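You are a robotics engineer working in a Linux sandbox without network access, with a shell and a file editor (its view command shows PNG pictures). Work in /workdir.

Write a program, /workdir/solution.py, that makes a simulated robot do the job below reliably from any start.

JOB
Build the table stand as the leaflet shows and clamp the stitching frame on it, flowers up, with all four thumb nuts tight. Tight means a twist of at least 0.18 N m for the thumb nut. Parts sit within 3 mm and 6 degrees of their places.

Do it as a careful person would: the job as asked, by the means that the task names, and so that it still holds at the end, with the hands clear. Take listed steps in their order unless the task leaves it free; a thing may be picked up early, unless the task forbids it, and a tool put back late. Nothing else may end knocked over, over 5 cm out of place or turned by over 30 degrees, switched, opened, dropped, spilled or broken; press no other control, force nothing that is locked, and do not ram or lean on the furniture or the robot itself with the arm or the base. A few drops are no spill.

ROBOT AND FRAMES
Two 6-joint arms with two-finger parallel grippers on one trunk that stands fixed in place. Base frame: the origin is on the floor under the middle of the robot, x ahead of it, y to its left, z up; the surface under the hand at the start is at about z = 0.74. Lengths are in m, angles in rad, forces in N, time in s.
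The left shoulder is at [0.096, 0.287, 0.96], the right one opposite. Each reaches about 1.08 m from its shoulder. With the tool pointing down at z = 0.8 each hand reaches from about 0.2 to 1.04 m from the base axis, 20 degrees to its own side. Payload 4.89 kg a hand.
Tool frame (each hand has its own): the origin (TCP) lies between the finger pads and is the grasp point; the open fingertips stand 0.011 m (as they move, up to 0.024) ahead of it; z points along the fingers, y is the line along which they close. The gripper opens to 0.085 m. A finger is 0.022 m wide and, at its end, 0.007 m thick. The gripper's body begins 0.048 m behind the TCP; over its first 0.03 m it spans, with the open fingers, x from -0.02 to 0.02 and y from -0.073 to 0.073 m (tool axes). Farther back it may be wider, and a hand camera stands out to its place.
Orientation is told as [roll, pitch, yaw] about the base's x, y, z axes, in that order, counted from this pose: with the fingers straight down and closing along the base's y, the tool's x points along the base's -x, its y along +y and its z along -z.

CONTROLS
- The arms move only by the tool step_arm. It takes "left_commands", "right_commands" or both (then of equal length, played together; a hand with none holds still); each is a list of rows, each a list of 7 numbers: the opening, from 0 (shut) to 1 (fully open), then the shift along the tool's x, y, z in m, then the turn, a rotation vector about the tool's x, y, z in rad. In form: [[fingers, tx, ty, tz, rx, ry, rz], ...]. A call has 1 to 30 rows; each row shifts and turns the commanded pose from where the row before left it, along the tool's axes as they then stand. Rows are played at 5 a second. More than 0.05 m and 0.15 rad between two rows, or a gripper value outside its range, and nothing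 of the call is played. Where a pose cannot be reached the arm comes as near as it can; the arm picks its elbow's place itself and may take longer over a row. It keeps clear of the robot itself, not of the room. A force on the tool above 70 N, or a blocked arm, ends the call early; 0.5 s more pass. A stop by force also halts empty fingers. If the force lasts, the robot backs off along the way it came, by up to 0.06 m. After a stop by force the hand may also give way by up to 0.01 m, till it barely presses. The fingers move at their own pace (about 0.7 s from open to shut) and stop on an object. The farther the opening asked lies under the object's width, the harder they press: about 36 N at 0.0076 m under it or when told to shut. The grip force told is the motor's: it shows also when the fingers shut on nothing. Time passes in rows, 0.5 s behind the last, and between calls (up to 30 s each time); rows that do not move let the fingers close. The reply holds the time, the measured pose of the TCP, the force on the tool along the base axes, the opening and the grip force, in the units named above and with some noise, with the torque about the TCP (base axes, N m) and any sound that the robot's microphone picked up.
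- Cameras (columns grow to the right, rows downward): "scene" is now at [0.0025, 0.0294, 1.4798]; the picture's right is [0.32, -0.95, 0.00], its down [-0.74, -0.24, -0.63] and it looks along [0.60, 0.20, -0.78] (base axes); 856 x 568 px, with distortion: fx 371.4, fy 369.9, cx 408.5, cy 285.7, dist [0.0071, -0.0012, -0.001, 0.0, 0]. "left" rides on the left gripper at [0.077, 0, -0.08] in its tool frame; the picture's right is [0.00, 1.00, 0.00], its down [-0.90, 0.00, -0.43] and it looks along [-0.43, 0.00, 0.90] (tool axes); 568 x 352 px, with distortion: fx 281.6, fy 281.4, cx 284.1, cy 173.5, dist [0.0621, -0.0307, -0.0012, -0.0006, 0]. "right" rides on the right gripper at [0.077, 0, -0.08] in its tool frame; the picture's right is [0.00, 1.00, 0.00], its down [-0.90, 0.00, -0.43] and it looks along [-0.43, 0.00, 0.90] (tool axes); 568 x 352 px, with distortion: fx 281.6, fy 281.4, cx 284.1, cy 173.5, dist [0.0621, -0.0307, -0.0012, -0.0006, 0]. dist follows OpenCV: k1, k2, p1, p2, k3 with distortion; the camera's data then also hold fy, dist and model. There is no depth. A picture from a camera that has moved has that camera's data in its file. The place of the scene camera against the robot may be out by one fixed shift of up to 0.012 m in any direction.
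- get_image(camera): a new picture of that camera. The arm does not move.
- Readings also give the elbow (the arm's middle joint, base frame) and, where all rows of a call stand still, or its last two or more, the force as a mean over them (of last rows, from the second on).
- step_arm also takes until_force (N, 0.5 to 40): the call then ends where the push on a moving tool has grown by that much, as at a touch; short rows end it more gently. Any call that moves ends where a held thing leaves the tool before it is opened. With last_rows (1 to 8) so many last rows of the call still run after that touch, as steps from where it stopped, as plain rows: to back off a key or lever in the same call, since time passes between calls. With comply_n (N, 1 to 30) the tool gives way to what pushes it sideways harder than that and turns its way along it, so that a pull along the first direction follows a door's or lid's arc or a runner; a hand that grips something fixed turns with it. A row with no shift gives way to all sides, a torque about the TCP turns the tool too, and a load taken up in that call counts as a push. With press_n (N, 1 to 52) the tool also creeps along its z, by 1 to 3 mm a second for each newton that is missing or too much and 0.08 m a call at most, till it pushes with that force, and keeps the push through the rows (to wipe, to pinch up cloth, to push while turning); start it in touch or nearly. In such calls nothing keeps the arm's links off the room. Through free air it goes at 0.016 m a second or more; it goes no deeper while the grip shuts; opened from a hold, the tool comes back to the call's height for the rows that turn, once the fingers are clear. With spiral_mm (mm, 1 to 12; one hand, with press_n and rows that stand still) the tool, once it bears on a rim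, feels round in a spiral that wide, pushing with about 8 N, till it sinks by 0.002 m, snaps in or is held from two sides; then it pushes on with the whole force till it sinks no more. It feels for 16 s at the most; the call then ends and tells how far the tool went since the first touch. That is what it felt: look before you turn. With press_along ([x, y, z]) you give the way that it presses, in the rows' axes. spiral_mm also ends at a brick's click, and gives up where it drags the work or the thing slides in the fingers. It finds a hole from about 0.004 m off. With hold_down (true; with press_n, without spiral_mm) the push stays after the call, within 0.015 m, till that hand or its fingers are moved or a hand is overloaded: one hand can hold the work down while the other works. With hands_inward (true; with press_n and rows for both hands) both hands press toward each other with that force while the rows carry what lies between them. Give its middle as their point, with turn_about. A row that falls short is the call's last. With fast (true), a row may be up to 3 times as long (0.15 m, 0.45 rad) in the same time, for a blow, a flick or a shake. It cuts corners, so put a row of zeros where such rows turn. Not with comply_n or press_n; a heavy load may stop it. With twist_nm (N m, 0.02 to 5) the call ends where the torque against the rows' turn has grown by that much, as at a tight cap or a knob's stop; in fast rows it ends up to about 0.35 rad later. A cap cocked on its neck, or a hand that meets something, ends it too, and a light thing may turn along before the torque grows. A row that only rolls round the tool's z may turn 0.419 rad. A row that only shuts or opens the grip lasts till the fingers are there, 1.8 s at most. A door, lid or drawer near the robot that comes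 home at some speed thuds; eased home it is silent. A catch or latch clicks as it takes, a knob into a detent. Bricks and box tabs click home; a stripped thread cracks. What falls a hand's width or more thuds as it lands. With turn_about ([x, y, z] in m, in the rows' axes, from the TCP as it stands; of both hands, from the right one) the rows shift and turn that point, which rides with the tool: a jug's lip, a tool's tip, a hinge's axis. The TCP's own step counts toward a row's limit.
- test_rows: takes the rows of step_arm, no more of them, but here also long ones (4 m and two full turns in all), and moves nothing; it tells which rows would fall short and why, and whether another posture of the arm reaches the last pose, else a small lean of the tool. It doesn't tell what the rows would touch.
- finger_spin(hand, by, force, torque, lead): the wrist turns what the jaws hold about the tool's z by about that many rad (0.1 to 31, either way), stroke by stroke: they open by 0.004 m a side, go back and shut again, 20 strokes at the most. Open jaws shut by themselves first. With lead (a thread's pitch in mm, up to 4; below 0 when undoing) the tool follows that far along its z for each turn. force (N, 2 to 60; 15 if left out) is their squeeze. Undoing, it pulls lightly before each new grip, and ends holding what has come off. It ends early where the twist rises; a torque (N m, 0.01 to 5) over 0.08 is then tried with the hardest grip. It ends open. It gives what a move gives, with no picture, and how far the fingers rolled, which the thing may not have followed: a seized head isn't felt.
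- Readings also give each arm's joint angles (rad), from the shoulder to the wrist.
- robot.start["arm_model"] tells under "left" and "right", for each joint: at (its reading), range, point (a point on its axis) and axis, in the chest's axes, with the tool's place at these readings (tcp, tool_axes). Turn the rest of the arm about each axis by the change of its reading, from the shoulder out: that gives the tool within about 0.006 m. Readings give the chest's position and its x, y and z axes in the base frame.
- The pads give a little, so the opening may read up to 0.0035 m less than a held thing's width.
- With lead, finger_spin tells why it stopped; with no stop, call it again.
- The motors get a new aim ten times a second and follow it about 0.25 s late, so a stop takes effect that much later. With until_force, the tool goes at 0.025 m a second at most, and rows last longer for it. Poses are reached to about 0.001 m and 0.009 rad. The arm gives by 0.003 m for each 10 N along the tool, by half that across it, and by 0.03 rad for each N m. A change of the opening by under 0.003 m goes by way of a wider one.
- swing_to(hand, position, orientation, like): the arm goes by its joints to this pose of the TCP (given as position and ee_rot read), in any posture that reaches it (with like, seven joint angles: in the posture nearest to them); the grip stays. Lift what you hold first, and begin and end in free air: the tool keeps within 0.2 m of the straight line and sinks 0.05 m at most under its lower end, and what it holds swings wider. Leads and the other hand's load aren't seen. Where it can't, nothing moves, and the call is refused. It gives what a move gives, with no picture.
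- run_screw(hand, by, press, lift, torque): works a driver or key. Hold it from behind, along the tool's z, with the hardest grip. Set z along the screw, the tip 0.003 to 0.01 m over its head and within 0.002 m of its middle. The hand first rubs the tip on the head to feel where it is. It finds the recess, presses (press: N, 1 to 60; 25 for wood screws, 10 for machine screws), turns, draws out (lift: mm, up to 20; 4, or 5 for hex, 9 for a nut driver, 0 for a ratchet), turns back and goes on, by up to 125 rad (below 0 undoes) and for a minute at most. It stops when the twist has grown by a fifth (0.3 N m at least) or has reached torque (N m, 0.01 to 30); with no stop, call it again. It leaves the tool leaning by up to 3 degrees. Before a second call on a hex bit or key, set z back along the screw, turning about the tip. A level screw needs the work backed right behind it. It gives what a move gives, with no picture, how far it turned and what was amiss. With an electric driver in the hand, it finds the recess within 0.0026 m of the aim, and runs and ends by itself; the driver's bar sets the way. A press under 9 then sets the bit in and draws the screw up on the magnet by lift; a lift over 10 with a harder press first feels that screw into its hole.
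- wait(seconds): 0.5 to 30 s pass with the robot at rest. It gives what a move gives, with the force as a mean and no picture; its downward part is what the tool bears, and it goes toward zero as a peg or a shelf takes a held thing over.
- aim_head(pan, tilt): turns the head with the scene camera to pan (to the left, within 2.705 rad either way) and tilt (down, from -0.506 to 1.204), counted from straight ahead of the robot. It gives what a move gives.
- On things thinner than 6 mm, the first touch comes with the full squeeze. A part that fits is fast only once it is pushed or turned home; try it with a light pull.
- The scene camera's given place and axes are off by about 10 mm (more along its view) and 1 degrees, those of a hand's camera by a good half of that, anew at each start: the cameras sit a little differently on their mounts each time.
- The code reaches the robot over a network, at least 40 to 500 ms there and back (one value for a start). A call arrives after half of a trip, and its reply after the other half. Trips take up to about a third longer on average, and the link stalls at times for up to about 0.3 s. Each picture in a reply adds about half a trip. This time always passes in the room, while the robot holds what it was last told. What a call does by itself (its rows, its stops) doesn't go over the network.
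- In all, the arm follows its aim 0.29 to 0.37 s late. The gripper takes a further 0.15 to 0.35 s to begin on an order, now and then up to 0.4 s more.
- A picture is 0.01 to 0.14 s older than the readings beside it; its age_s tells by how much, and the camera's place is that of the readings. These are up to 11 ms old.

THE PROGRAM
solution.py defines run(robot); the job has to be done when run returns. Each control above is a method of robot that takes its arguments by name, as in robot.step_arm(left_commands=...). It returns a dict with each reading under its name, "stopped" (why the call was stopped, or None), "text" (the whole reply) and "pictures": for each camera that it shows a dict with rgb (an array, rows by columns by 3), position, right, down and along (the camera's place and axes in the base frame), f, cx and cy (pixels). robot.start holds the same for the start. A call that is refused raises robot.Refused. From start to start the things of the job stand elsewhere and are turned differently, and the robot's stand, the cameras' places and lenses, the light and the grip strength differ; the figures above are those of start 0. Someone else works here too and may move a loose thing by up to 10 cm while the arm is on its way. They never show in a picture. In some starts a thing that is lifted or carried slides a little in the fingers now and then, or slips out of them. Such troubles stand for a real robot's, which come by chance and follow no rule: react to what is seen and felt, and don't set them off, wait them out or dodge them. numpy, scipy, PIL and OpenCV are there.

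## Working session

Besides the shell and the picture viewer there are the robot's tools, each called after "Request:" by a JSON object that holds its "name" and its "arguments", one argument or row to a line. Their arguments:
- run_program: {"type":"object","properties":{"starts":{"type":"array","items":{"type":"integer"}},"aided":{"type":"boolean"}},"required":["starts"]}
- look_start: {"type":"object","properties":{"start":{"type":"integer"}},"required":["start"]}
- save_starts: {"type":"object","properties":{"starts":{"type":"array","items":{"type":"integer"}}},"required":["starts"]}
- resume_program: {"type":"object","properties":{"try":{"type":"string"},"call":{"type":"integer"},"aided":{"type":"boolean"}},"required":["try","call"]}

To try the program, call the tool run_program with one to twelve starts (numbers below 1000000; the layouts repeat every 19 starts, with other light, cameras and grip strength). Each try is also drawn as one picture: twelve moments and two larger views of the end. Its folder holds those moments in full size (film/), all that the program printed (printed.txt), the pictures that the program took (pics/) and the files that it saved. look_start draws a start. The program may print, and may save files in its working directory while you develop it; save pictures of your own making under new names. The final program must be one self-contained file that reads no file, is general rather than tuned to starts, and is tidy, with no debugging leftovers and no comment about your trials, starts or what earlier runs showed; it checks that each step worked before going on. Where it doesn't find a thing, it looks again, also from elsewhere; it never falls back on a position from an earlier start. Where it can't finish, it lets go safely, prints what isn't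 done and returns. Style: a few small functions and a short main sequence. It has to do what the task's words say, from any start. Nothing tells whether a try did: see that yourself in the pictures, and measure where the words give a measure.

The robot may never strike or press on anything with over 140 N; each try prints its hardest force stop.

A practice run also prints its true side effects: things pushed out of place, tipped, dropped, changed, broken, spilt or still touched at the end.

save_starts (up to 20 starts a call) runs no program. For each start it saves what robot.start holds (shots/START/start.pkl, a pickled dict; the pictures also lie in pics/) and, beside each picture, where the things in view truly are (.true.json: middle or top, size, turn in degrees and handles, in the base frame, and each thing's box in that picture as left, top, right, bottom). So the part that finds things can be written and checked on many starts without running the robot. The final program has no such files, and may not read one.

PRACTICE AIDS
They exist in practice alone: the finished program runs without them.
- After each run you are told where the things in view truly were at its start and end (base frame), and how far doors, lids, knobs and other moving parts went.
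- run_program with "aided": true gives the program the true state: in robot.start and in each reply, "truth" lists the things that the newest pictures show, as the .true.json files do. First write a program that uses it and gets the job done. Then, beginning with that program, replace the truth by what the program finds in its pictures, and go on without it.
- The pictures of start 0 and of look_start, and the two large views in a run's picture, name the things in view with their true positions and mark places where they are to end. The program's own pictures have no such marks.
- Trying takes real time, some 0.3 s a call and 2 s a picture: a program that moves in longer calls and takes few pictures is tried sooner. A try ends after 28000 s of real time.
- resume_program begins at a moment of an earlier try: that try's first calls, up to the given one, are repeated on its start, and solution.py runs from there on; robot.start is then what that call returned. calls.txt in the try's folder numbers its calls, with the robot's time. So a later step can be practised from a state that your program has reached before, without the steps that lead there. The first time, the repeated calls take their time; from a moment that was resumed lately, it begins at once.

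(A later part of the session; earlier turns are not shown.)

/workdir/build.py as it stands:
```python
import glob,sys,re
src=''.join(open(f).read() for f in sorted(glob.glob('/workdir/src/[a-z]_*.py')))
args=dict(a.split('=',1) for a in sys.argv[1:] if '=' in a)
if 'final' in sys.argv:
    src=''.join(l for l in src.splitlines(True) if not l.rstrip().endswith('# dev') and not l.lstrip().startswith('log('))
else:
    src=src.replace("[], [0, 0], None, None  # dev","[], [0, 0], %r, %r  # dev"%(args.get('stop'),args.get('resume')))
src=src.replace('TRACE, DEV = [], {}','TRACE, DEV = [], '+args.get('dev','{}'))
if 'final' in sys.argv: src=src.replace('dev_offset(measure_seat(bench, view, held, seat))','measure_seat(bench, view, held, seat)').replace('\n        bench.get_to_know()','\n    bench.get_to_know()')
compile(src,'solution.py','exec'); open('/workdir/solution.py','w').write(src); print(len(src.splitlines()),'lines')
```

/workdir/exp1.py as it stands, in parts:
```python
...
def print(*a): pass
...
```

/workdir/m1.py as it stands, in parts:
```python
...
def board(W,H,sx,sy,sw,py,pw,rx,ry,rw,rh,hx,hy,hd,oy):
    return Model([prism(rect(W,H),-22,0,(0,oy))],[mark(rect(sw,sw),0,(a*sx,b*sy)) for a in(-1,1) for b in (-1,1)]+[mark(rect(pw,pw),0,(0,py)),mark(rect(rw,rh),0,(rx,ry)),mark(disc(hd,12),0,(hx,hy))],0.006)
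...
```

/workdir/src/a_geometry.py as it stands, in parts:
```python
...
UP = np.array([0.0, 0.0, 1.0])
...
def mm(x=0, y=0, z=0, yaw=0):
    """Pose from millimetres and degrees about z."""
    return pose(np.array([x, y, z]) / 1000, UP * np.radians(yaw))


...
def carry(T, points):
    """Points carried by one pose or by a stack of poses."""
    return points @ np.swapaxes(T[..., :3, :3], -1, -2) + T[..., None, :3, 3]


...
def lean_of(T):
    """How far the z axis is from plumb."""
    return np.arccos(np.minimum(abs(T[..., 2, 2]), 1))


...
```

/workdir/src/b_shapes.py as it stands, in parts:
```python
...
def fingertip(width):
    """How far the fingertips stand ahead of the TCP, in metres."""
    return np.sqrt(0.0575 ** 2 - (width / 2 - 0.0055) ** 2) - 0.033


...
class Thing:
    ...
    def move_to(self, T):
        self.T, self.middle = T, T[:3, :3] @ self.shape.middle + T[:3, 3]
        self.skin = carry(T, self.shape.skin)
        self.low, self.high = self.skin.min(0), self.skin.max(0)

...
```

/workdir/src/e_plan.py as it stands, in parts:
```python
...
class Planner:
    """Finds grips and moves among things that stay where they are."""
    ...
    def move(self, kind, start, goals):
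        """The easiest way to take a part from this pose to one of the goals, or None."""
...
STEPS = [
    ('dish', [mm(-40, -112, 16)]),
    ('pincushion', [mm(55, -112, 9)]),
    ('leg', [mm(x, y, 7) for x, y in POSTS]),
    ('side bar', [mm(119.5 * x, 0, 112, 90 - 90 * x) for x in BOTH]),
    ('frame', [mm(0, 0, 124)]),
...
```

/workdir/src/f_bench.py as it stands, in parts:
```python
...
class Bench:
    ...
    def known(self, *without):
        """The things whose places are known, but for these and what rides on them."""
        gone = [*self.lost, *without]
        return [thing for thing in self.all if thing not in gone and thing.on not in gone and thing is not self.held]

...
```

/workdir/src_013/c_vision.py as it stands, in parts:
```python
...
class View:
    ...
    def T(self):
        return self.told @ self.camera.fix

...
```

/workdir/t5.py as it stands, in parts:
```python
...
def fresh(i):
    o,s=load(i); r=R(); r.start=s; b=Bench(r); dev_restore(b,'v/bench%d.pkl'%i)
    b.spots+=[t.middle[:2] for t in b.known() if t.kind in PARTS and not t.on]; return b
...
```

```bash
cd /workdir && export OMP_NUM_THREADS=1 OPENBLAS_NUM_THREADS=1 && cat > t22.py <<'E'
from t5 import *
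for i in map(int,sys.argv[1:]):
    b=fresh(i)
    for k,gs in STEPS[:7]:
        for g in gs:
            p=next((t for t in b.known() if t.kind==k and t.on is not b.board),None)
            if p: p.move_to(b.board.T@g@mm(z=2*(k=='thumb nut'))); p.on=b.board
    out=[]
    for p in [t for t in b.known() if t.kind in('toe clamp','thumb nut')]:
        m=Planner(b.arms,b.known(p)).move(p.kind,p.T,p.T[None])
        out.append('NONE' if not m else '%s%.1f/%d%s o%d'%(m.arm.side[0].upper(),m.cost,np.degrees(lean_of(p.T@m.hold)),'' if p.kind!='toe clamp' else '(%d)'%(1000*carry(m.hold,UP*fingertip(m.width))[0,1]),m.opening*1000))
    print(i,*out,flush=True)
E
python t22.py 0 1 2 3 4 5 6 7 8 9 > v/a.txt & python t22.py 10 11 12 13 14 15 16 17 18; wait; cat v/a.txt
```

```text
10 L1.6/0(-10) o41 L1.6/0(-10) o41 L1.6/0(-10) o41 L1.6/0(-10) o41 L0.1/0 o43 L0.1/0 o43 L0.1/0 o43 L0.1/0 o43
11 L1.6/0(-10) o41 L1.6/0(-10) o41 L1.6/0(-10) o41 L1.6/0(-10) o41 L0.1/0 o43 L0.1/0 o43 L0.1/0 o43 L0.1/0 o43
12 L1.6/0(-10) o41 L1.6/0(-10) o41 L1.6/0(-10) o41 L1.6/0(-10) o41 L0.1/0 o43 L0.1/0 o43 L0.1/0 o43 L0.1/0 o43
13 L1.6/0(-10) o41 L1.6/0(-10) o41 L1.6/0(-10) o41 L1.6/0(-10) o41 L0.1/0 o43 L0.1/0 o43 L0.1/0 o43 L0.1/0 o43
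14 L1.6/0(-10) o41 L1.6/0(-10) o41 L1.6/0(-10) o41 L1.6/0(-10) o41 L0.1/0 o43 L0.1/0 o43 L0.1/0 o43 L0.1/0 o43
15 L1.6/0(-10) o41 L1.6/0(-10) o41 L1.6/0(-10) o41 L1.6/0(-10) o41 L0.1/0 o43 L0.1/0 o43 L0.1/0 o43 L0.1/0 o43
16 L1.6/0(-10) o41 L1.6/0(-10) o41 L1.6/0(-10) o41 L1.6/0(-10) o41 L0.1/0 o43 L0.1/0 o43 L0.1/0 o43 L0.1/0 o43
17 L1.6/0(-10) o41 L1.6/0(-10) o41 L1.6/0(-10) o41 L1.6/0(-10) o41 L0.1/0 o43 L0.1/0 o43 L0.1/0 o43 L0.1/0 o43
18 L1.6/0(-10) o41 L1.6/0(-10) o41 L1.6/0(-10) o41 L0.3/0(9) o41 L0.1/0 o43 L0.1/0 o43 L0.1/0 o43
0 L1.6/0(-10) o41 L1.6/0(-10) o41 L1.6/0(-10) o41 L1.6/0(-10) o41 L0.1/0 o43 L0.1/0 o43 L0.1/0 o43 L0.1/0 o43
1 L1.6/0(-10) o41 L1.6/0(-10) o41 L1.6/0(-10) o41 L1.6/0(-10) o41 L0.1/0 o43 L0.1/0 o43 L0.1/0 o43 L0.1/0 o43
2 L1.6/0(-10) o41 L1.6/0(-10) o41 L1.6/0(-10) o41 L1.6/0(-10) o41 L0.1/0 o43 L0.1/0 o43 L0.1/0 o43 L0.1/0 o43
3 L1.6/0(-10) o41 L1.6/0(-10) o41 L1.6/0(-10) o41 L1.6/0(-10) o41 L0.1/0 o43 L0.1/0 o43 L0.1/0 o43 L0.1/0 o43
4 L1.6/0(-10) o41 L1.6/0(-10) o41 L1.6/0(-10) o41 L1.6/0(-10) o41 L0.1/0 o43 L0.1/0 o43 L0.1/0 o43 L0.1/0 o43
5 L1.6/0(-10) o41 L1.6/0(-10) o41 L1.6/0(-10) o41 L1.6/0(-10) o41 L0.1/0 o43 L0.1/0 o43 L0.1/0 o43 L0.1/0 o43
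6 L1.6/0(-10) o41 L1.6/0(-10) o41 L1.6/0(-10) o41 L1.6/0(-10) o41 L0.1/0 o43 L0.1/0 o43 L0.1/0 o43 L0.1/0 o43
7 L1.6/0(-10) o41 L1.6/0(-10) o41 L1.6/0(-10) o41 L1.6/0(-10) o41 L0.1/0 o43 L0.1/0 o43 L0.1/0 o43 L0.1/0 o43
8 L1.6/0(-10) o41 L1.6/0(-10) o41 L1.6/0(-10) o41 L1.6/0(-10) o41 L0.1/0 o43 L0.1/0 o43 L0.1/0 o43 L0.1/0 o43
9 L1.6/0(-10) o41 L1.6/0(-10) o41 L1.6/0(-10) o41 L1.6/0(-10) o41 L0.1/0 o43 L0.1/0 o43 L0.1/0 o43 L0.1/0 o43
```

```bash
cd /workdir && python build.py "dev={'cap':2400}" && rm -rf src_018 && cp -r src src_018 && timeout 250 python t18.py 0 0.03 | tail -3
```

```text
1574 lines
[] 59.17457699775696
```

Request:
{"name": "run_program", "arguments": {
  "starts": [42,44,47,48,50,53,55,39,2,51,49,52]
}}

```text
start 42: the program ran to its end; ended at 1830 s after 460 calls; force stops 0; side effects: none; picture: runs/018_start42/film.png
truly, at the start (base frame, m): stand board middle [0.593, 0.212, 0.751], turned -91.0 degrees; stand leg middle [0.651, -0.021, 0.819], turned -95.0 degrees; toe clamp middle [0.415, 0.011, 0.75], turned -103.0 degrees; stand leg middle [0.645, -0.088, 0.819], turned -95.0 degrees; toe clamp middle [0.818, -0.109, 0.75], turned -155.0 degrees; stand leg middle [0.64, -0.154, 0.819], turned -95.0 degrees; toe clamp middle [0.415, -0.1, 0.75], turned -108.0 degrees; stand leg middle [0.634, -0.22, 0.819], turned -95.0 degrees; toe clamp middle [0.492, -0.161, 0.75], turned -109.0 degrees; side bar middle [0.638, 0.509, 0.75], turned -1.0 degrees; side bar middle [0.815, 0.546, 0.75], turned 178.0 degrees; stitching frame middle [0.514, 0.52, 0.747], turned -90.0 degrees; needle dish middle [0.514, 0.009, 0.752], turned 171.0 degrees; pincushion middle [0.48, -0.071, 0.762], turned 11.0 degrees; chart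 post middle [0.727, -0.031, 0.823], turned -87.0 degrees; stitch chart card middle [0.733, -0.166, 0.78], turned -87.0 degrees
truly, at the end (base frame, m): stand board middle [0.593, 0.212, 0.751], turned -91.0 degrees; stand leg middle [0.494, 0.098, 0.821], turned 88.0 degrees; toe clamp middle [0.504, 0.098, 0.878], turned 88.0 degrees; stand leg middle [0.692, 0.325, 0.821], turned 178.0 degrees; toe clamp middle [0.509, 0.327, 0.878], turned 89.0 degrees; toe clamp middle [0.681, 0.325, 0.878], turned -91.0 degrees; stand leg middle [0.498, 0.328, 0.821], turned 88.0 degrees; toe clamp middle [0.678, 0.095, 0.878], turned -90.0 degrees; side bar middle [0.595, 0.331, 0.862], turned 89.0 degrees; side bar middle [0.591, 0.092, 0.862], turned -91.0 degrees; stitching frame middle [0.593, 0.211, 0.871], turned -91.0 degrees; needle dish middle [0.482, 0.254, 0.768], turned -91.0 degrees; pincushion middle [0.48, 0.158, 0.771], turned -93.0 degrees; chart post middle [0.715, 0.209, 0.825], turned -91.0 degrees; stitch chart card middle [0.715, 0.21, 0.924], turned 89.0 degrees; thumb nut middle [0.498, 0.328, 0.896], turned 40.0 degrees
the stand is built and the frame is clamped

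start 44: the program ran to its end; ended at 1681 s after 421 calls; force stops 0; side effects: none; picture: runs/018_start44/film.png
truly, at the start (base frame, m): stand board middle [0.581, 0.21, 0.751], turned -90.0 degrees; stand leg middle [0.649, -0.005, 0.819], turned -89.0 degrees; toe clamp middle [0.485, 0.02, 0.75], turned 125.0 degrees; stand leg middle [0.65, -0.072, 0.819], turned -89.0 degrees; toe clamp middle [0.557, -0.098, 0.75], turned -81.0 degrees; stand leg middle [0.652, -0.138, 0.819], turned -89.0 degrees; toe clamp middle [0.483, -0.139, 0.75], turned -100.0 degrees; stand leg middle [0.654, -0.205, 0.819], turned -89.0 degrees; toe clamp middle [0.579, -0.244, 0.75], turned -85.0 degrees; side bar middle [0.633, 0.52, 0.75], turned 0.0 degrees; side bar middle [0.782, 0.448, 0.75], turned 169.0 degrees; stitching frame middle [0.486, 0.538, 0.747], turned -85.0 degrees; needle dish middle [0.566, -0.011, 0.752], turned -66.0 degrees; pincushion middle [0.801, -0.081, 0.762], turned -136.0 degrees; chart post middle [0.731, -0.035, 0.823], turned -90.0 degrees; stitch chart card middle [0.729, -0.17, 0.78], turned -90.0 degrees
truly, at the end (base frame, m): stand board middle [0.581, 0.21, 0.751], turned -90.0 degrees; stand leg middle [0.678, 0.325, 0.821], turned 178.0 degrees; toe clamp middle [0.495, 0.325, 0.878], turned 90.0 degrees; stand leg middle [0.484, 0.095, 0.821], turned 89.0 degrees; toe clamp middle [0.495, 0.094, 0.878], turned 90.0 degrees; toe clamp middle [0.667, 0.326, 0.878], turned -91.0 degrees; stand leg middle [0.484, 0.325, 0.821], turned 89.0 degrees; toe clamp middle [0.667, 0.094, 0.878], turned -89.0 degrees; side bar middle [0.581, 0.33, 0.862], turned 90.0 degrees; side bar middle [0.581, 0.09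, 0.862], turned -90.0 degrees; stitching frame middle [0.581, 0.211, 0.871], turned -90.0 degrees; needle dish middle [0.47, 0.25, 0.768], turned 90.0 degrees; pincushion middle [0.469, 0.155, 0.771], turned 118.0 degrees; chart post middle [0.703, 0.21, 0.825], turned -89.0 degrees; stitch chart card middle [0.703, 0.21, 0.924], turned 91.0 degrees; thumb nut middle [0.678, 0.325, 0.896], turned 153.0 degrees
the stand is built and the frame is clamped

start 47: the program ran to its end; ended at 1748 s after 395 calls; force stops 0; side effects: none; picture: runs/018_start47/film.png
truly, at the start (base frame, m): stand board middle [0.581, 0.21, 0.751], turned -90.0 degrees; stand leg middle [0.66, 0.004, 0.819], turned -90.0 degrees; toe clamp middle [0.52, 0.015, 0.75], turned -155.0 degrees; stand leg middle [0.66, -0.063, 0.819], turned -90.0 degrees; toe clamp middle [0.502, -0.098, 0.75], turned -20.0 degrees; stand leg middle [0.659, -0.129, 0.819], turned -90.0 degrees; toe clamp middle [0.444, -0.086, 0.75], turned 177.0 degrees; stand leg middle [0.659, -0.196, 0.819], turned -90.0 degrees; toe clamp middle [0.455, -0.188, 0.75], turned -175.0 degrees; side bar middle [0.769, 0.467, 0.75], turned 179.0 degrees; side bar middle [0.682, 0.565, 0.75], turned -2.0 degrees; stitching frame middle [0.54, 0.518, 0.747], turned -100.0 degrees; needle dish middle [0.582, 0.007, 0.752], turned -94.0 degrees; pincushion middle [0.815, -0.007, 0.762], turned -177.0 degrees; chart post middle [0.731, -0.035, 0.823], turned -90.0 degrees; stitch chart card middle [0.729, -0.17, 0.78], turned -90.0 degrees
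truly, at the end (base frame, m): stand board middle [0.581, 0.21, 0.751], turned -90.0 degrees; stand leg middle [0.484, 0.095, 0.821], turned 89.0 degrees; toe clamp middle [0.495, 0.095, 0.878], turned 90.0 degrees; stand leg middle [0.484, 0.325, 0.821], turned 89.0 degrees; toe clamp middle [0.667, 0.325, 0.878], turned -89.0 degrees; toe clamp middle [0.495, 0.326, 0.878], turned 92.0 degrees; stand leg middle [0.678, 0.325, 0.821], turned 89.0 degrees; toe clamp middle [0.666, 0.094, 0.878], turned -89.0 degrees; side bar middle [0.581, 0.09, 0.862], turned -90.0 degrees; side bar middle [0.581, 0.329, 0.862], turned 90.0 degrees; stitching frame middle [0.581, 0.209, 0.871], turned -90.0 degrees; needle dish middle [0.47, 0.25, 0.768], turned -90.0 degrees; pincushion middle [0.469, 0.155, 0.771], turned -11.0 degrees; chart post middle [0.703, 0.21, 0.825], turned -90.0 degrees; stitch chart card middle [0.703, 0.211, 0.924], turned 89.0 degrees; thumb nut middle [0.484, 0.325, 0.896], turned 59.0 degrees
the stand is built and the frame is clamped

start 48: the program crashed; ended at 2400 s after 369 calls; force stops 0; side effects: none; picture: runs/018_start48/film.png
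truly, at the start (base frame, m): stand board middle [0.675, 0.199, 0.751], turned -89.0 degrees; stand leg middle [0.696, 0.0, 0.819], turned -90.0 degrees; toe clamp middle [0.46, -0.209, 0.75], turned 21.0 degrees; stand leg middle [0.696, -0.067, 0.819], turned -90.0 degrees; toe clamp middle [0.545, -0.104, 0.75], turned 98.0 degrees; stand leg middle [0.696, -0.133, 0.819], turned -90.0 degrees; toe clamp middle [0.622, -0.081, 0.75], turned 88.0 degrees; stand leg middle [0.696, -0.2, 0.819], turned -90.0 degrees; toe clamp middle [0.464, 0.047, 0.75], turned 25.0 degrees; side bar middle [0.868, 0.3, 0.75], turned 179.0 degrees; side bar middle [0.753, 0.59, 0.75], turned -128.0 degrees; stitching frame middle [0.535, 0.532, 0.747], turned -100.0 degrees; needle dish middle [0.561, -0.009, 0.752], turned 19.0 degrees; pincushion middle [0.856, -0.076, 0.762], turned -120.0 degrees; chart post middle [0.782, -0.054, 0.823], turned -93.0 degrees; stitch chart card middle [0.773, -0.189, 0.78], turned -93.0 degrees
truly, at the end (base frame, m): stand board middle [0.674, 0.198, 0.751], turned -89.0 degrees; stand leg middle [0.77, 0.315, 0.821], turned 91.0 degrees; toe clamp middle [0.587, 0.311, 0.878], turned 88.0 degrees; stand leg middle [0.773, 0.085, 0.821], turned 179.0 degrees; toe clamp middle [0.759, 0.314, 0.878], turned -89.0 degrees; stand leg middle [0.579, 0.082, 0.821], turned -179.0 degrees; toe clamp middle [0.762, 0.085, 0.878], turned -89.0 degrees; stand leg middle [0.576, 0.312, 0.821], turned 91.0 degrees; toe clamp middle [0.59, 0.08, 0.878], turned 82.0 degrees; side bar middle [0.673, 0.318, 0.862], turned 91.0 degrees; side bar middle [0.676, 0.079, 0.862], turned -90.0 degrees; stitching frame middle [0.675, 0.199, 0.871], turned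 -89.0 degrees; needle dish middle [0.561, 0.236, 0.768], turned -89.0 degrees; pincushion middle [0.563, 0.141, 0.771], turned 122.0 degrees; chart post middle [0.782, -0.054, 0.823], turned -93.0 degrees; stitch chart card middle [0.773, -0.189, 0.78], turned -93.0 degrees
Traceback (most recent call last):
  File "solution.py", line 1569, in run
    build(bench, left)
    ~~~~~^^^^^^^^^^^^^
  File "solution.py", line 1538, in build
    keep_trying(lambda: step(bench, kind, place), lambda: recover(bench, kind), 6)
    ~~~~~~~~~~~^^^^^^^^^^^^^^^^^^^^^^^^^^^^^^^^^^^^^^^^^^^^^^^^^^^^^^^^^^^^^^^^^^^
  File "solution.py", line 1153, in keep_trying
    return action()
  File "solution.py", line 1538, in <lambda>
    keep_trying(lambda: step(bench, kind, place), lambda: recover(bench, kind), 6)
                        ~~~~^^^^^^^^^^^^^^^^^^^^
  File "solution.py", line 1525, in fasten
    tighten(bench, nut, place)
    ~~~~~~~^^^^^^^^^^^^^^^^^^^
  File "solution.py", line 1513, in tighten
    twists.append(spin(move.arm, 31, 30))
                  ~~~~^^^^^^^^^^^^^^^^^^
  File "solution.py", line 1324, in spin
    arm.call('finger_spin', hand=arm.side, by=by, force=force, torque=TWIST, lead=1)
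    ~~~~~~~~^^^^^^^^^^^^^^^^^^^^^^^^^^^^^^^^^^^^^^^^^^^^^^^^^^^^^^^^^^^^^^^^^^^^^^^^
  File "solution.py", line 642, in call
    self.note(getattr(self.robot, control)(**arguments))
              ~~~~~~~~~~~~~~~~~~~~~~~~~~~~^^^^^^^^^^^^^
  File "solution.py", line 88, in call
    if r.get('time_s', 0) > DEV.get('cap', 2600): raise RuntimeError('cap')  # dev
                                                  ^^^^^^^^^^^^^^^^^^^^^^^^^
RuntimeError: cap

start 50: the program ran to its end; ended at 1776 s after 464 calls; force stops 0; side effects: none; picture: runs/018_start50/film.png
truly, at the start (base frame, m): stand board middle [0.658, 0.252, 0.751], turned 95.0 degrees; stand leg middle [0.749, 0.039, 0.819], turned -92.0 degrees; toe clamp middle [0.596, -0.129, 0.75], turned 49.0 degrees; stand leg middle [0.747, -0.028, 0.819], turned -92.0 degrees; toe clamp middle [0.574, 0.053, 0.75], turned 103.0 degrees; stand leg middle [0.745, -0.094, 0.819], turned -92.0 degrees; toe clamp middle [0.583, -0.028, 0.75], turned -91.0 degrees; stand leg middle [0.743, -0.161, 0.819], turned -92.0 degrees; toe clamp middle [0.651, -0.186, 0.75], turned 176.0 degrees; side bar middle [0.792, 0.661, 0.75], turned -87.0 degrees; side bar middle [0.832, 0.539, 0.75], turned -86.0 degrees; stitching frame middle [0.57, 0.594, 0.747], turned -91.0 degrees; needle dish middle [0.651, 0.007, 0.752], turned -96.0 degrees; pincushion middle [0.893, 0.196, 0.762], turned 105.0 degrees; chart post middle [0.834, 0.002, 0.823], turned -87.0 degrees; stitch chart card middle [0.84, -0.132, 0.78], turned -87.0 degrees
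truly, at the end (base frame, m): stand board middle [0.658, 0.252, 0.751], turned 95.0 degrees; stand leg middle [0.745, 0.375, 0.821], turned 94.0 degrees; toe clamp middle [0.583, 0.129, 0.878], turned 94.0 degrees; toe clamp middle [0.563, 0.36, 0.878], turned 95.0 degrees; stand leg middle [0.552, 0.359, 0.821], turned 94.0 degrees; toe clamp middle [0.754, 0.145, 0.878], turned -85.0 degrees; stand leg middle [0.571, 0.129, 0.821], turned 4.0 degrees; toe clamp middle [0.734, 0.375, 0.878], turned -88.0 degrees; side bar middle [0.669, 0.133, 0.862], turned -85.0 degrees; side bar middle [0.648, 0.371, 0.862], turned 95.0 degrees; stitching frame middle [0.658, 0.252, 0.871], turned 95.0 degrees; needle dish middle [0.774, 0.222, 0.768], turned -85.0 degrees; pincushion middle [0.765, 0.316, 0.771], turned 13.0 degrees; chart post middle [0.537, 0.242, 0.825], turned -86.0 degrees; stitch chart card middle [0.537, 0.241, 0.924], turned 94.0 degrees; thumb nut middle [0.764, 0.145, 0.896], turned 41.0 degrees
the stand is built and the frame is clamped

start 53: the program ran to its end; ended at 1713 s after 422 calls; force stops 0; side effects: none; picture: runs/018_start53/film.png
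truly, at the start (base frame, m): stand board middle [0.584, 0.099, 0.751], turned -89.0 degrees; stand leg middle [0.646, -0.1, 0.819], turned -90.0 degrees; toe clamp middle [0.803, 0.019, 0.75], turned 92.0 degrees; stand leg middle [0.646, -0.167, 0.819], turned -90.0 degrees; toe clamp middle [0.39, 0.055, 0.75], turned -151.0 degrees; stand leg middle [0.646, -0.233, 0.819], turned -90.0 degrees; toe clamp middle [0.689, -0.355, 0.75], turned -87.0 degrees; stand leg middle [0.646, -0.3, 0.819], turned -90.0 degrees; toe clamp middle [0.469, -0.318, 0.75], turned -110.0 degrees; side bar middle [0.634, 0.411, 0.75], turned 0.0 degrees; side bar middle [0.763, 0.389, 0.75], turned 4.0 degrees; stitching frame middle [0.488, 0.417, 0.747], turned -80.0 degrees; needle dish middle [0.555, -0.118, 0.752], turned 103.0 degrees; pincushion middle [0.582, -0.201, 0.762], turned 86.0 degrees; chart post middle [0.73, -0.129, 0.823], turned -87.0 degrees; stitch chart card middle [0.735, -0.264, 0.78], turned -87.0 degrees
truly, at the end (base frame, m): stand board middle [0.584, 0.099, 0.751], turned -89.0 degrees; stand leg middle [0.678, 0.216, 0.821], turned 90.0 degrees; toe clamp middle [0.667, 0.216, 0.878], turned -89.0 degrees; toe clamp middle [0.673, -0.014, 0.878], turned -90.0 degrees; stand leg middle [0.49, -0.018, 0.821], turned 0.0 degrees; toe clamp middle [0.496, 0.212, 0.878], turned 91.0 degrees; stand leg middle [0.484, 0.212, 0.821], turned 0.0 degrees; toe clamp middle [0.501, -0.018, 0.878], turned 92.0 degrees; side bar middle [0.581, 0.218, 0.862], turned 91.0 degrees; side bar middle [0.588, -0.021, 0.862], turned -89.0 degrees; stitching frame middle [0.584, 0.098, 0.871], turned -89.0 degrees; needle dish middle [0.471, 0.137, 0.768], turned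 -89.0 degrees; pincushion middle [0.473, 0.041, 0.771], turned 109.0 degrees; chart post middle [0.706, 0.102, 0.825], turned 91.0 degrees; stitch chart card middle [0.706, 0.102, 0.924], turned -89.0 degrees; thumb nut middle [0.684, -0.014, 0.896], turned -157.0 degrees
the stand is built and the frame is clamped

start 55: the program ran to its end; ended at 1498 s after 386 calls; force stops 0; side effects: none; picture: runs/018_start55/film.png
truly, at the start (base frame, m): stand board middle [0.55, 0.224, 0.751], turned -88.0 degrees; stand leg middle [0.646, 0.0, 0.819], turned -90.0 degrees; toe clamp middle [0.501, 0.026, 0.75], turned -28.0 degrees; stand leg middle [0.646, -0.067, 0.819], turned -90.0 degrees; toe clamp middle [0.498, -0.047, 0.75], turned -149.0 degrees; stand leg middle [0.646, -0.133, 0.819], turned -90.0 degrees; toe clamp middle [0.494, -0.13, 0.75], turned -142.0 degrees; stand leg middle [0.646, -0.2, 0.819], turned -90.0 degrees; toe clamp middle [0.385, -0.173, 0.75], turned 177.0 degrees; side bar middle [0.631, 0.528, 0.75], turned -3.0 degrees; side bar middle [0.792, 0.602, 0.75], turned 133.0 degrees; stitching frame middle [0.497, 0.537, 0.747], turned -98.0 degrees; needle dish middle [0.576, -0.071, 0.752], turned -94.0 degrees; pincushion middle [0.438, -0.238, 0.762], turned 79.0 degrees; chart post middle [0.744, -0.045, 0.823], turned -91.0 degrees; stitch chart card middle [0.738, -0.18, 0.78], turned -91.0 degrees
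truly, at the end (base frame, m): stand board middle [0.55, 0.224, 0.751], turned -88.0 degrees; stand leg middle [0.457, 0.105, 0.821], turned 91.0 degrees; toe clamp middle [0.459, 0.335, 0.878], turned 93.0 degrees; stand leg middle [0.642, 0.343, 0.821], turned -179.0 degrees; toe clamp middle [0.631, 0.343, 0.878], turned -88.0 degrees; toe clamp middle [0.64, 0.112, 0.878], turned -88.0 degrees; stand leg middle [0.448, 0.335, 0.821], turned 91.0 degrees; toe clamp middle [0.469, 0.105, 0.878], turned 93.0 degrees; side bar middle [0.545, 0.344, 0.862], turned 93.0 degrees; side bar middle [0.555, 0.104, 0.862], turned -88.0 degrees; stitching frame middle [0.55, 0.224, 0.871], turned -88.0 degrees; needle dish middle [0.435, 0.259, 0.768], turned -88.0 degrees; pincushion middle [0.44, 0.164, 0.771], turned -24.0 degrees; chart post middle [0.671, 0.229, 0.825], turned -88.0 degrees; stitch chart card middle [0.672, 0.229, 0.924], turned 92.0 degrees; thumb nut middle [0.642, 0.343, 0.896], turned 87.0 degrees
the stand is built and the frame is clamped

start 39: the program ran to its end; ended at 1740 s after 416 calls; force stops 0; side effects: none; picture: runs/018_start39/film.png
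truly, at the start (base frame, m): stand board middle [0.583, 0.162, 0.751], turned -91.0 degrees; stand leg middle [0.66, -0.053, 0.819], turned -94.0 degrees; toe clamp middle [0.578, -0.106, 0.75], turned -126.0 degrees; stand leg middle [0.656, -0.12, 0.819], turned -94.0 degrees; toe clamp middle [0.405, 0.004, 0.75], turned 1.0 degrees; stand leg middle [0.652, -0.185, 0.819], turned -94.0 degrees; toe clamp middle [0.49, -0.121, 0.75], turned 114.0 degrees; stand leg middle [0.647, -0.252, 0.819], turned -94.0 degrees; toe clamp middle [0.46, -0.253, 0.75], turned 126.0 degrees; side bar middle [0.639, 0.475, 0.75], turned -1.0 degrees; side bar middle [0.82, 0.429, 0.75], turned 35.0 degrees; stitching frame middle [0.496, 0.475, 0.747], turned -89.0 degrees; needle dish middle [0.554, -0.312, 0.752], turned -164.0 degrees; pincushion middle [0.553, -0.128, 0.763], turned 162.0 degrees; chart post middle [0.731, -0.085, 0.823], turned -90.0 degrees; stitch chart card middle [0.729, -0.22, 0.78], turned -90.0 degrees
truly, at the end (base frame, m): stand board middle [0.583, 0.162, 0.751], turned -91.0 degrees; stand leg middle [0.484, 0.048, 0.821], turned 88.0 degrees; toe clamp middle [0.671, 0.276, 0.878], turned -91.0 degrees; stand leg middle [0.488, 0.278, 0.821], turned 88.0 degrees; toe clamp middle [0.498, 0.278, 0.878], turned 90.0 degrees; stand leg middle [0.681, 0.275, 0.821], turned 178.0 degrees; toe clamp middle [0.667, 0.045, 0.878], turned -90.0 degrees; toe clamp middle [0.495, 0.048, 0.878], turned 89.0 degrees; side bar middle [0.585, 0.281, 0.862], turned 89.0 degrees; side bar middle [0.581, 0.042, 0.862], turned -91.0 degrees; stitching frame middle [0.583, 0.162, 0.871], turned -91.0 degrees; needle dish middle [0.471, 0.203, 0.768],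 turned -91.0 degrees; pincushion middle [0.47, 0.108, 0.771], turned -103.0 degrees; chart post middle [0.704, 0.16, 0.825], turned -91.0 degrees; stitch chart card middle [0.704, 0.16, 0.924], turned -91.0 degrees; thumb nut middle [0.678, 0.046, 0.896], turned -118.0 degrees
the stand is built and the frame is clamped

start 2: the program crashed; ended at 2414 s after 358 calls; force stops 0; side effects: none; picture: runs/018_start2/film.png
truly, at the start (base frame, m): stand board middle [0.579, 0.267, 0.751], turned -88.0 degrees; stand leg middle [0.599, 0.074, 0.819], turned -91.0 degrees; toe clamp middle [0.387, 0.07, 0.75], turned -11.0 degrees; stand leg middle [0.598, 0.007, 0.819], turned -91.0 degrees; toe clamp middle [0.351, 0.182, 0.75], turned -18.0 degrees; stand leg middle [0.597, -0.059, 0.819], turned -91.0 degrees; toe clamp middle [0.446, -0.057, 0.75], turned -38.0 degrees; stand leg middle [0.596, -0.126, 0.819], turned -91.0 degrees; toe clamp middle [0.441, -0.172, 0.75], turned -77.0 degrees; side bar middle [0.597, 0.577, 0.75], turned -6.0 degrees; side bar middle [0.742, 0.568, 0.75], turned -178.0 degrees; stitching frame middle [0.451, 0.579, 0.747], turned -90.0 degrees; needle dish middle [0.511, 0.054, 0.752], turned -68.0 degrees; pincushion middle [0.365, -0.17, 0.762], turned -13.0 degrees; chart post middle [0.705, 0.006, 0.823], turned -101.0 degrees; stitch chart card middle [0.678, -0.126, 0.78], turned -101.0 degrees
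truly, at the end (base frame, m): stand board middle [0.579, 0.267, 0.751], turned -88.0 degrees; stand leg middle [0.478, 0.379, 0.821], turned 92.0 degrees; toe clamp middle [0.49, 0.38, 0.878], turned 90.0 degrees; stand leg middle [0.484, 0.15, 0.821], turned -178.0 degrees; toe clamp middle [0.667, 0.155, 0.878], turned -89.0 degrees; stand leg middle [0.672, 0.385, 0.821], turned -178.0 degrees; toe clamp middle [0.494, 0.147, 0.878], turned 74.0 degrees; stand leg middle [0.679, 0.155, 0.821], turned -180.0 degrees; toe clamp middle [0.661, 0.384, 0.878], turned -89.0 degrees; side bar middle [0.582, 0.148, 0.862], turned -89.0 degrees; side bar middle [0.576, 0.387, 0.862], turned 91.0 degrees; stitching frame middle [0.579, 0.267, 0.871], turned -89.0 degrees; needle dish middle [0.465, 0.304, 0.768], turned -89.0 degrees; pincushion middle [0.468, 0.209, 0.771], turned -115.0 degrees; chart post middle [0.705, 0.006, 0.823], turned -101.0 degrees; stitch chart card middle [0.678, -0.126, 0.78], turned -101.0 degrees
Traceback (most recent call last):
  File "solution.py", line 1569, in run
    build(bench, left)
    ~~~~~^^^^^^^^^^^^^
  File "solution.py", line 1538, in build
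    keep_trying(lambda: step(bench, kind, place), lambda: recover(bench, kind), 6)
    ~~~~~~~~~~~^^^^^^^^^^^^^^^^^^^^^^^^^^^^^^^^^^^^^^^^^^^^^^^^^^^^^^^^^^^^^^^^^^^
  File "solution.py", line 1153, in keep_trying
    return action()
  File "solution.py", line 1538, in <lambda>
    keep_trying(lambda: step(bench, kind, place), lambda: recover(bench, kind), 6)
                        ~~~~^^^^^^^^^^^^^^^^^^^^
  File "solution.py", line 1525, in fasten
    tighten(bench, nut, place)
    ~~~~~~~^^^^^^^^^^^^^^^^^^^
  File "solution.py", line 1513, in tighten
    twists.append(spin(move.arm, 31, 30))
                  ~~~~^^^^^^^^^^^^^^^^^^
  File "solution.py", line 1324, in spin
    arm.call('finger_spin', hand=arm.side, by=by, force=force, torque=TWIST, lead=1)
    ~~~~~~~~^^^^^^^^^^^^^^^^^^^^^^^^^^^^^^^^^^^^^^^^^^^^^^^^^^^^^^^^^^^^^^^^^^^^^^^^
  File "solution.py", line 642, in call
    self.note(getattr(self.robot, control)(**arguments))
              ~~~~~~~~~~~~~~~~~~~~~~~~~~~~^^^^^^^^^^^^^
  File "solution.py", line 88, in call
    if r.get('time_s', 0) > DEV.get('cap', 2600): raise RuntimeError('cap')  # dev
                                                  ^^^^^^^^^^^^^^^^^^^^^^^^^
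RuntimeError: cap

start 51: the program ran to its end; ended at 752 s after 273 calls; force stops 0; side effects: fs block tipped; fs card block tipped; picture: runs/018_start51/film.png
truly, at the start (base frame, m): stand board middle [0.687, 0.217, 0.751], turned -91.0 degrees; stand leg middle [0.755, 0.006, 0.819], turned -89.0 degrees; toe clamp middle [0.56, 0.027, 0.75], turned 33.0 degrees; stand leg middle [0.756, -0.061, 0.819], turned -89.0 degrees; toe clamp middle [0.684, 0.041, 0.75], turned -90.0 degrees; stand leg middle [0.758, -0.127, 0.819], turned -89.0 degrees; toe clamp middle [0.582, -0.095, 0.75], turned 89.0 degrees; stand leg middle [0.759, -0.194, 0.819], turned -89.0 degrees; toe clamp middle [0.499, 0.035, 0.75], turned -151.0 degrees; side bar middle [0.729, 0.51, 0.75], turned 1.0 degrees; side bar middle [0.911, 0.543, 0.75], turned -108.0 degrees; stitching frame middle [0.593, 0.517, 0.747], turned -90.0 degrees; needle dish middle [0.669, -0.047, 0.752], turned -106.0 degrees; pincushion middle [0.976, -0.064, 0.762], turned -90.0 degrees; chart post middle [0.833, -0.021, 0.823], turned -90.0 degrees; stitch chart card middle [0.832, -0.156, 0.78], turned -90.0 degrees
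truly, at the end (base frame, m): stand board middle [0.687, 0.217, 0.751], turned -91.0 degrees; stand leg middle [0.637, 0.003, 0.757], turned -90.0 degrees; toe clamp middle [0.56, 0.027, 0.75], turned 33.0 degrees; stand leg middle [0.647, -0.073, 0.757], turned -82.0 degrees; toe clamp middle [0.679, 0.042, 0.75], turned -95.0 degrees; stand leg middle [0.648, -0.131, 0.777], turned -88.0 degrees; toe clamp middle [0.582, -0.098, 0.75], turned 94.0 degrees; stand leg middle [0.656, -0.202, 0.775], turned -85.0 degrees; toe clamp middle [0.499, 0.035, 0.75], turned -151.0 degrees; side bar middle [0.729, 0.51, 0.75], turned 1.0 degrees; side bar middle [0.911, 0.543, 0.75], turned -108.0 degrees; stitching frame middle [0.593, 0.517, 0.747], turned -90.0 degrees; needle dish middle [0.576, 0.259, 0.768], turned -91.0 degrees; pincushion middle [0.574, 0.164, 0.771], turned -113.0 degrees; chart post middle [0.708, 0.009, 0.811], turned -93.0 degrees; stitch chart card middle [0.762, -0.131, 0.784], turned -86.0 degrees
stopped: no leg can be taken
not done: leg, leg, leg, leg, side bar, side bar, frame, toe clamp, toe clamp, toe clamp, toe clamp, thumb nut, thumb nut, thumb nut, thumb nut, chart post, card

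start 49: the program ran to its end; ended at 1069 s after 380 calls; force stops 0; side effects: none; picture: runs/018_start49/film.png
truly, at the start (base frame, m): stand board middle [0.585, 0.202, 0.751], turned 0.0 degrees; stand leg middle [0.585, -0.003, 0.819], turned -84.0 degrees; toe clamp middle [0.404, 0.009, 0.75], turned 24.0 degrees; stand leg middle [0.593, -0.07, 0.819], turned -84.0 degrees; toe clamp middle [0.434, -0.201, 0.75], turned -51.0 degrees; stand leg middle [0.6, -0.136, 0.819], turned -84.0 degrees; toe clamp middle [0.459, -0.099, 0.75], turned 178.0 degrees; stand leg middle [0.608, -0.202, 0.819], turned -84.0 degrees; toe clamp middle [0.355, -0.113, 0.75], turned 0.0 degrees; side bar middle [0.57, 0.544, 0.75], turned -2.0 degrees; side bar middle [0.73, 0.563, 0.75], turned -96.0 degrees; stitching frame middle [0.434, 0.523, 0.747], turned -83.0 degrees; needle dish middle [0.512, -0.044, 0.752], turned -87.0 degrees; pincushion middle [0.807, -0.07, 0.762], turned 168.0 degrees; chart post middle [0.681, -0.035, 0.823], turned -90.0 degrees; stitch chart card middle [0.679, -0.17, 0.78], turned -90.0 degrees
truly, at the end (base frame, m): stand board middle [0.561, 0.172, 0.751], turned -1.0 degrees; stand leg middle [0.674, 0.073, 0.821], turned 179.0 degrees; toe clamp middle [0.404, 0.009, 0.75], turned 24.0 degrees; stand leg middle [0.442, 0.077, 0.821], turned 89.0 degrees; toe clamp middle [0.434, -0.201, 0.75], turned -51.0 degrees; stand leg middle [0.678, 0.267, 0.821], turned 179.0 degrees; toe clamp middle [0.459, -0.099, 0.75], turned 178.0 degrees; stand leg middle [0.448, 0.271, 0.821], turned 89.0 degrees; toe clamp middle [0.355, -0.113, 0.75], turned 0.0 degrees; side bar middle [0.68, 0.17, 0.862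], turned -1.0 degrees; side bar middle [0.468, 0.126, 0.794], turned 170.0 degrees; stitching frame middle [0.434, 0.523, 0.747], turned -83.0 degrees; needle dish middle [0.518, 0.06, 0.768], turned 179.0 degrees; pincushion middle [0.613, 0.059, 0.771], turned -68.0 degrees; chart post middle [0.68, -0.039, 0.823], turned -90.0 degrees; stitch chart card middle [0.678, -0.174, 0.78], turned -90.0 degrees
stopped: no side bar can be taken
not done: side bar, frame, toe clamp, toe clamp, toe clamp, toe clamp, thumb nut, thumb nut, thumb nut, thumb nut, chart post, card

start 52: the program crashed; ended at 2460 s after 419 calls; force stops 0; side effects: none; picture: runs/018_start52/film.png
truly, at the start (base frame, m): stand board middle [0.647, 0.269, 0.751], turned -91.0 degrees; stand leg middle [0.693, 0.078, 0.819], turned -90.0 degrees; toe clamp middle [0.856, 0.005, 0.75], turned -122.0 degrees; stand leg middle [0.693, 0.011, 0.819], turned -90.0 degrees; toe clamp middle [0.539, 0.083, 0.75], turned -75.0 degrees; stand leg middle [0.692, -0.055, 0.819], turned -90.0 degrees; toe clamp middle [0.496, -0.1, 0.75], turned 30.0 degrees; stand leg middle [0.692, -0.122, 0.819], turned -90.0 degrees; toe clamp middle [0.553, -0.182, 0.75], turned -160.0 degrees; side bar middle [0.698, 0.6, 0.75], turned 4.0 degrees; side bar middle [0.847, 0.596, 0.75], turned -146.0 degrees; stitching frame middle [0.555, 0.592, 0.747], turned -96.0 degrees; needle dish middle [0.615, -0.022, 0.752], turned -104.0 degrees; pincushion middle [0.897, -0.105, 0.762], turned -162.0 degrees; chart post middle [0.778, 0.031, 0.823], turned -90.0 degrees; stitch chart card middle [0.776, -0.104, 0.78], turned -90.0 degrees
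truly, at the end (base frame, m): stand board middle [0.647, 0.269, 0.751], turned -91.0 degrees; stand leg middle [0.551, 0.385, 0.821], turned 89.0 degrees; toe clamp middle [0.559, 0.153, 0.878], turned 83.0 degrees; stand leg middle [0.548, 0.155, 0.821], turned 179.0 degrees; toe clamp middle [0.563, 0.383, 0.878], turned 84.0 degrees; stand leg middle [0.745, 0.382, 0.821], turned 179.0 degrees; toe clamp middle [0.731, 0.152, 0.878], turned -90.0 degrees; stand leg middle [0.742, 0.152, 0.821], turned 178.0 degrees; toe clamp middle [0.734, 0.382, 0.878], turned -91.0 degrees; side bar middle [0.649, 0.389, 0.862], turned 89.0 degrees; side bar middle [0.645, 0.148, 0.862], turned -91.0 degrees; stitching frame middle [0.647, 0.269, 0.871], turned -91.0 degrees; needle dish middle [0.536, 0.309, 0.768], turned -91.0 degrees; pincushion middle [0.534, 0.215, 0.771], turned 33.0 degrees; chart post middle [0.778, 0.031, 0.823], turned -90.0 degrees; stitch chart card middle [0.776, -0.104, 0.78], turned -90.0 degrees
Traceback (most recent call last):
  File "solution.py", line 1569, in run
    build(bench, left)
    ~~~~~^^^^^^^^^^^^^
  File "solution.py", line 1538, in build
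    keep_trying(lambda: step(bench, kind, place), lambda: recover(bench, kind), 6)
    ~~~~~~~~~~~^^^^^^^^^^^^^^^^^^^^^^^^^^^^^^^^^^^^^^^^^^^^^^^^^^^^^^^^^^^^^^^^^^^
  File "solution.py", line 1153, in keep_trying
    return action()
  File "solution.py", line 1538, in <lambda>
    keep_trying(lambda: step(bench, kind, place), lambda: recover(bench, kind), 6)
                        ~~~~^^^^^^^^^^^^^^^^^^^^
  File "solution.py", line 1525, in fasten
    tighten(bench, nut, place)
    ~~~~~~~^^^^^^^^^^^^^^^^^^^
  File "solution.py", line 1513, in tighten
    twists.append(spin(move.arm, 31, 30))
                  ~~~~^^^^^^^^^^^^^^^^^^
  File "solution.py", line 1324, in spin
    arm.call('finger_spin', hand=arm.side, by=by, force=force, torque=TWIST, lead=1)
    ~~~~~~~~^^^^^^^^^^^^^^^^^^^^^^^^^^^^^^^^^^^^^^^^^^^^^^^^^^^^^^^^^^^^^^^^^^^^^^^^
  File "solution.py", line 642, in call
    self.note(getattr(self.robot, control)(**arguments))
              ~~~~~~~~~~~~~~~~~~~~~~~~~~~~^^^^^^^^^^^^^
  File "solution.py", line 88, in call
    if r.get('time_s', 0) > DEV.get('cap', 2600): raise RuntimeError('cap')  # dev
                                                  ^^^^^^^^^^^^^^^^^^^^^^^^^
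RuntimeError: cap
```

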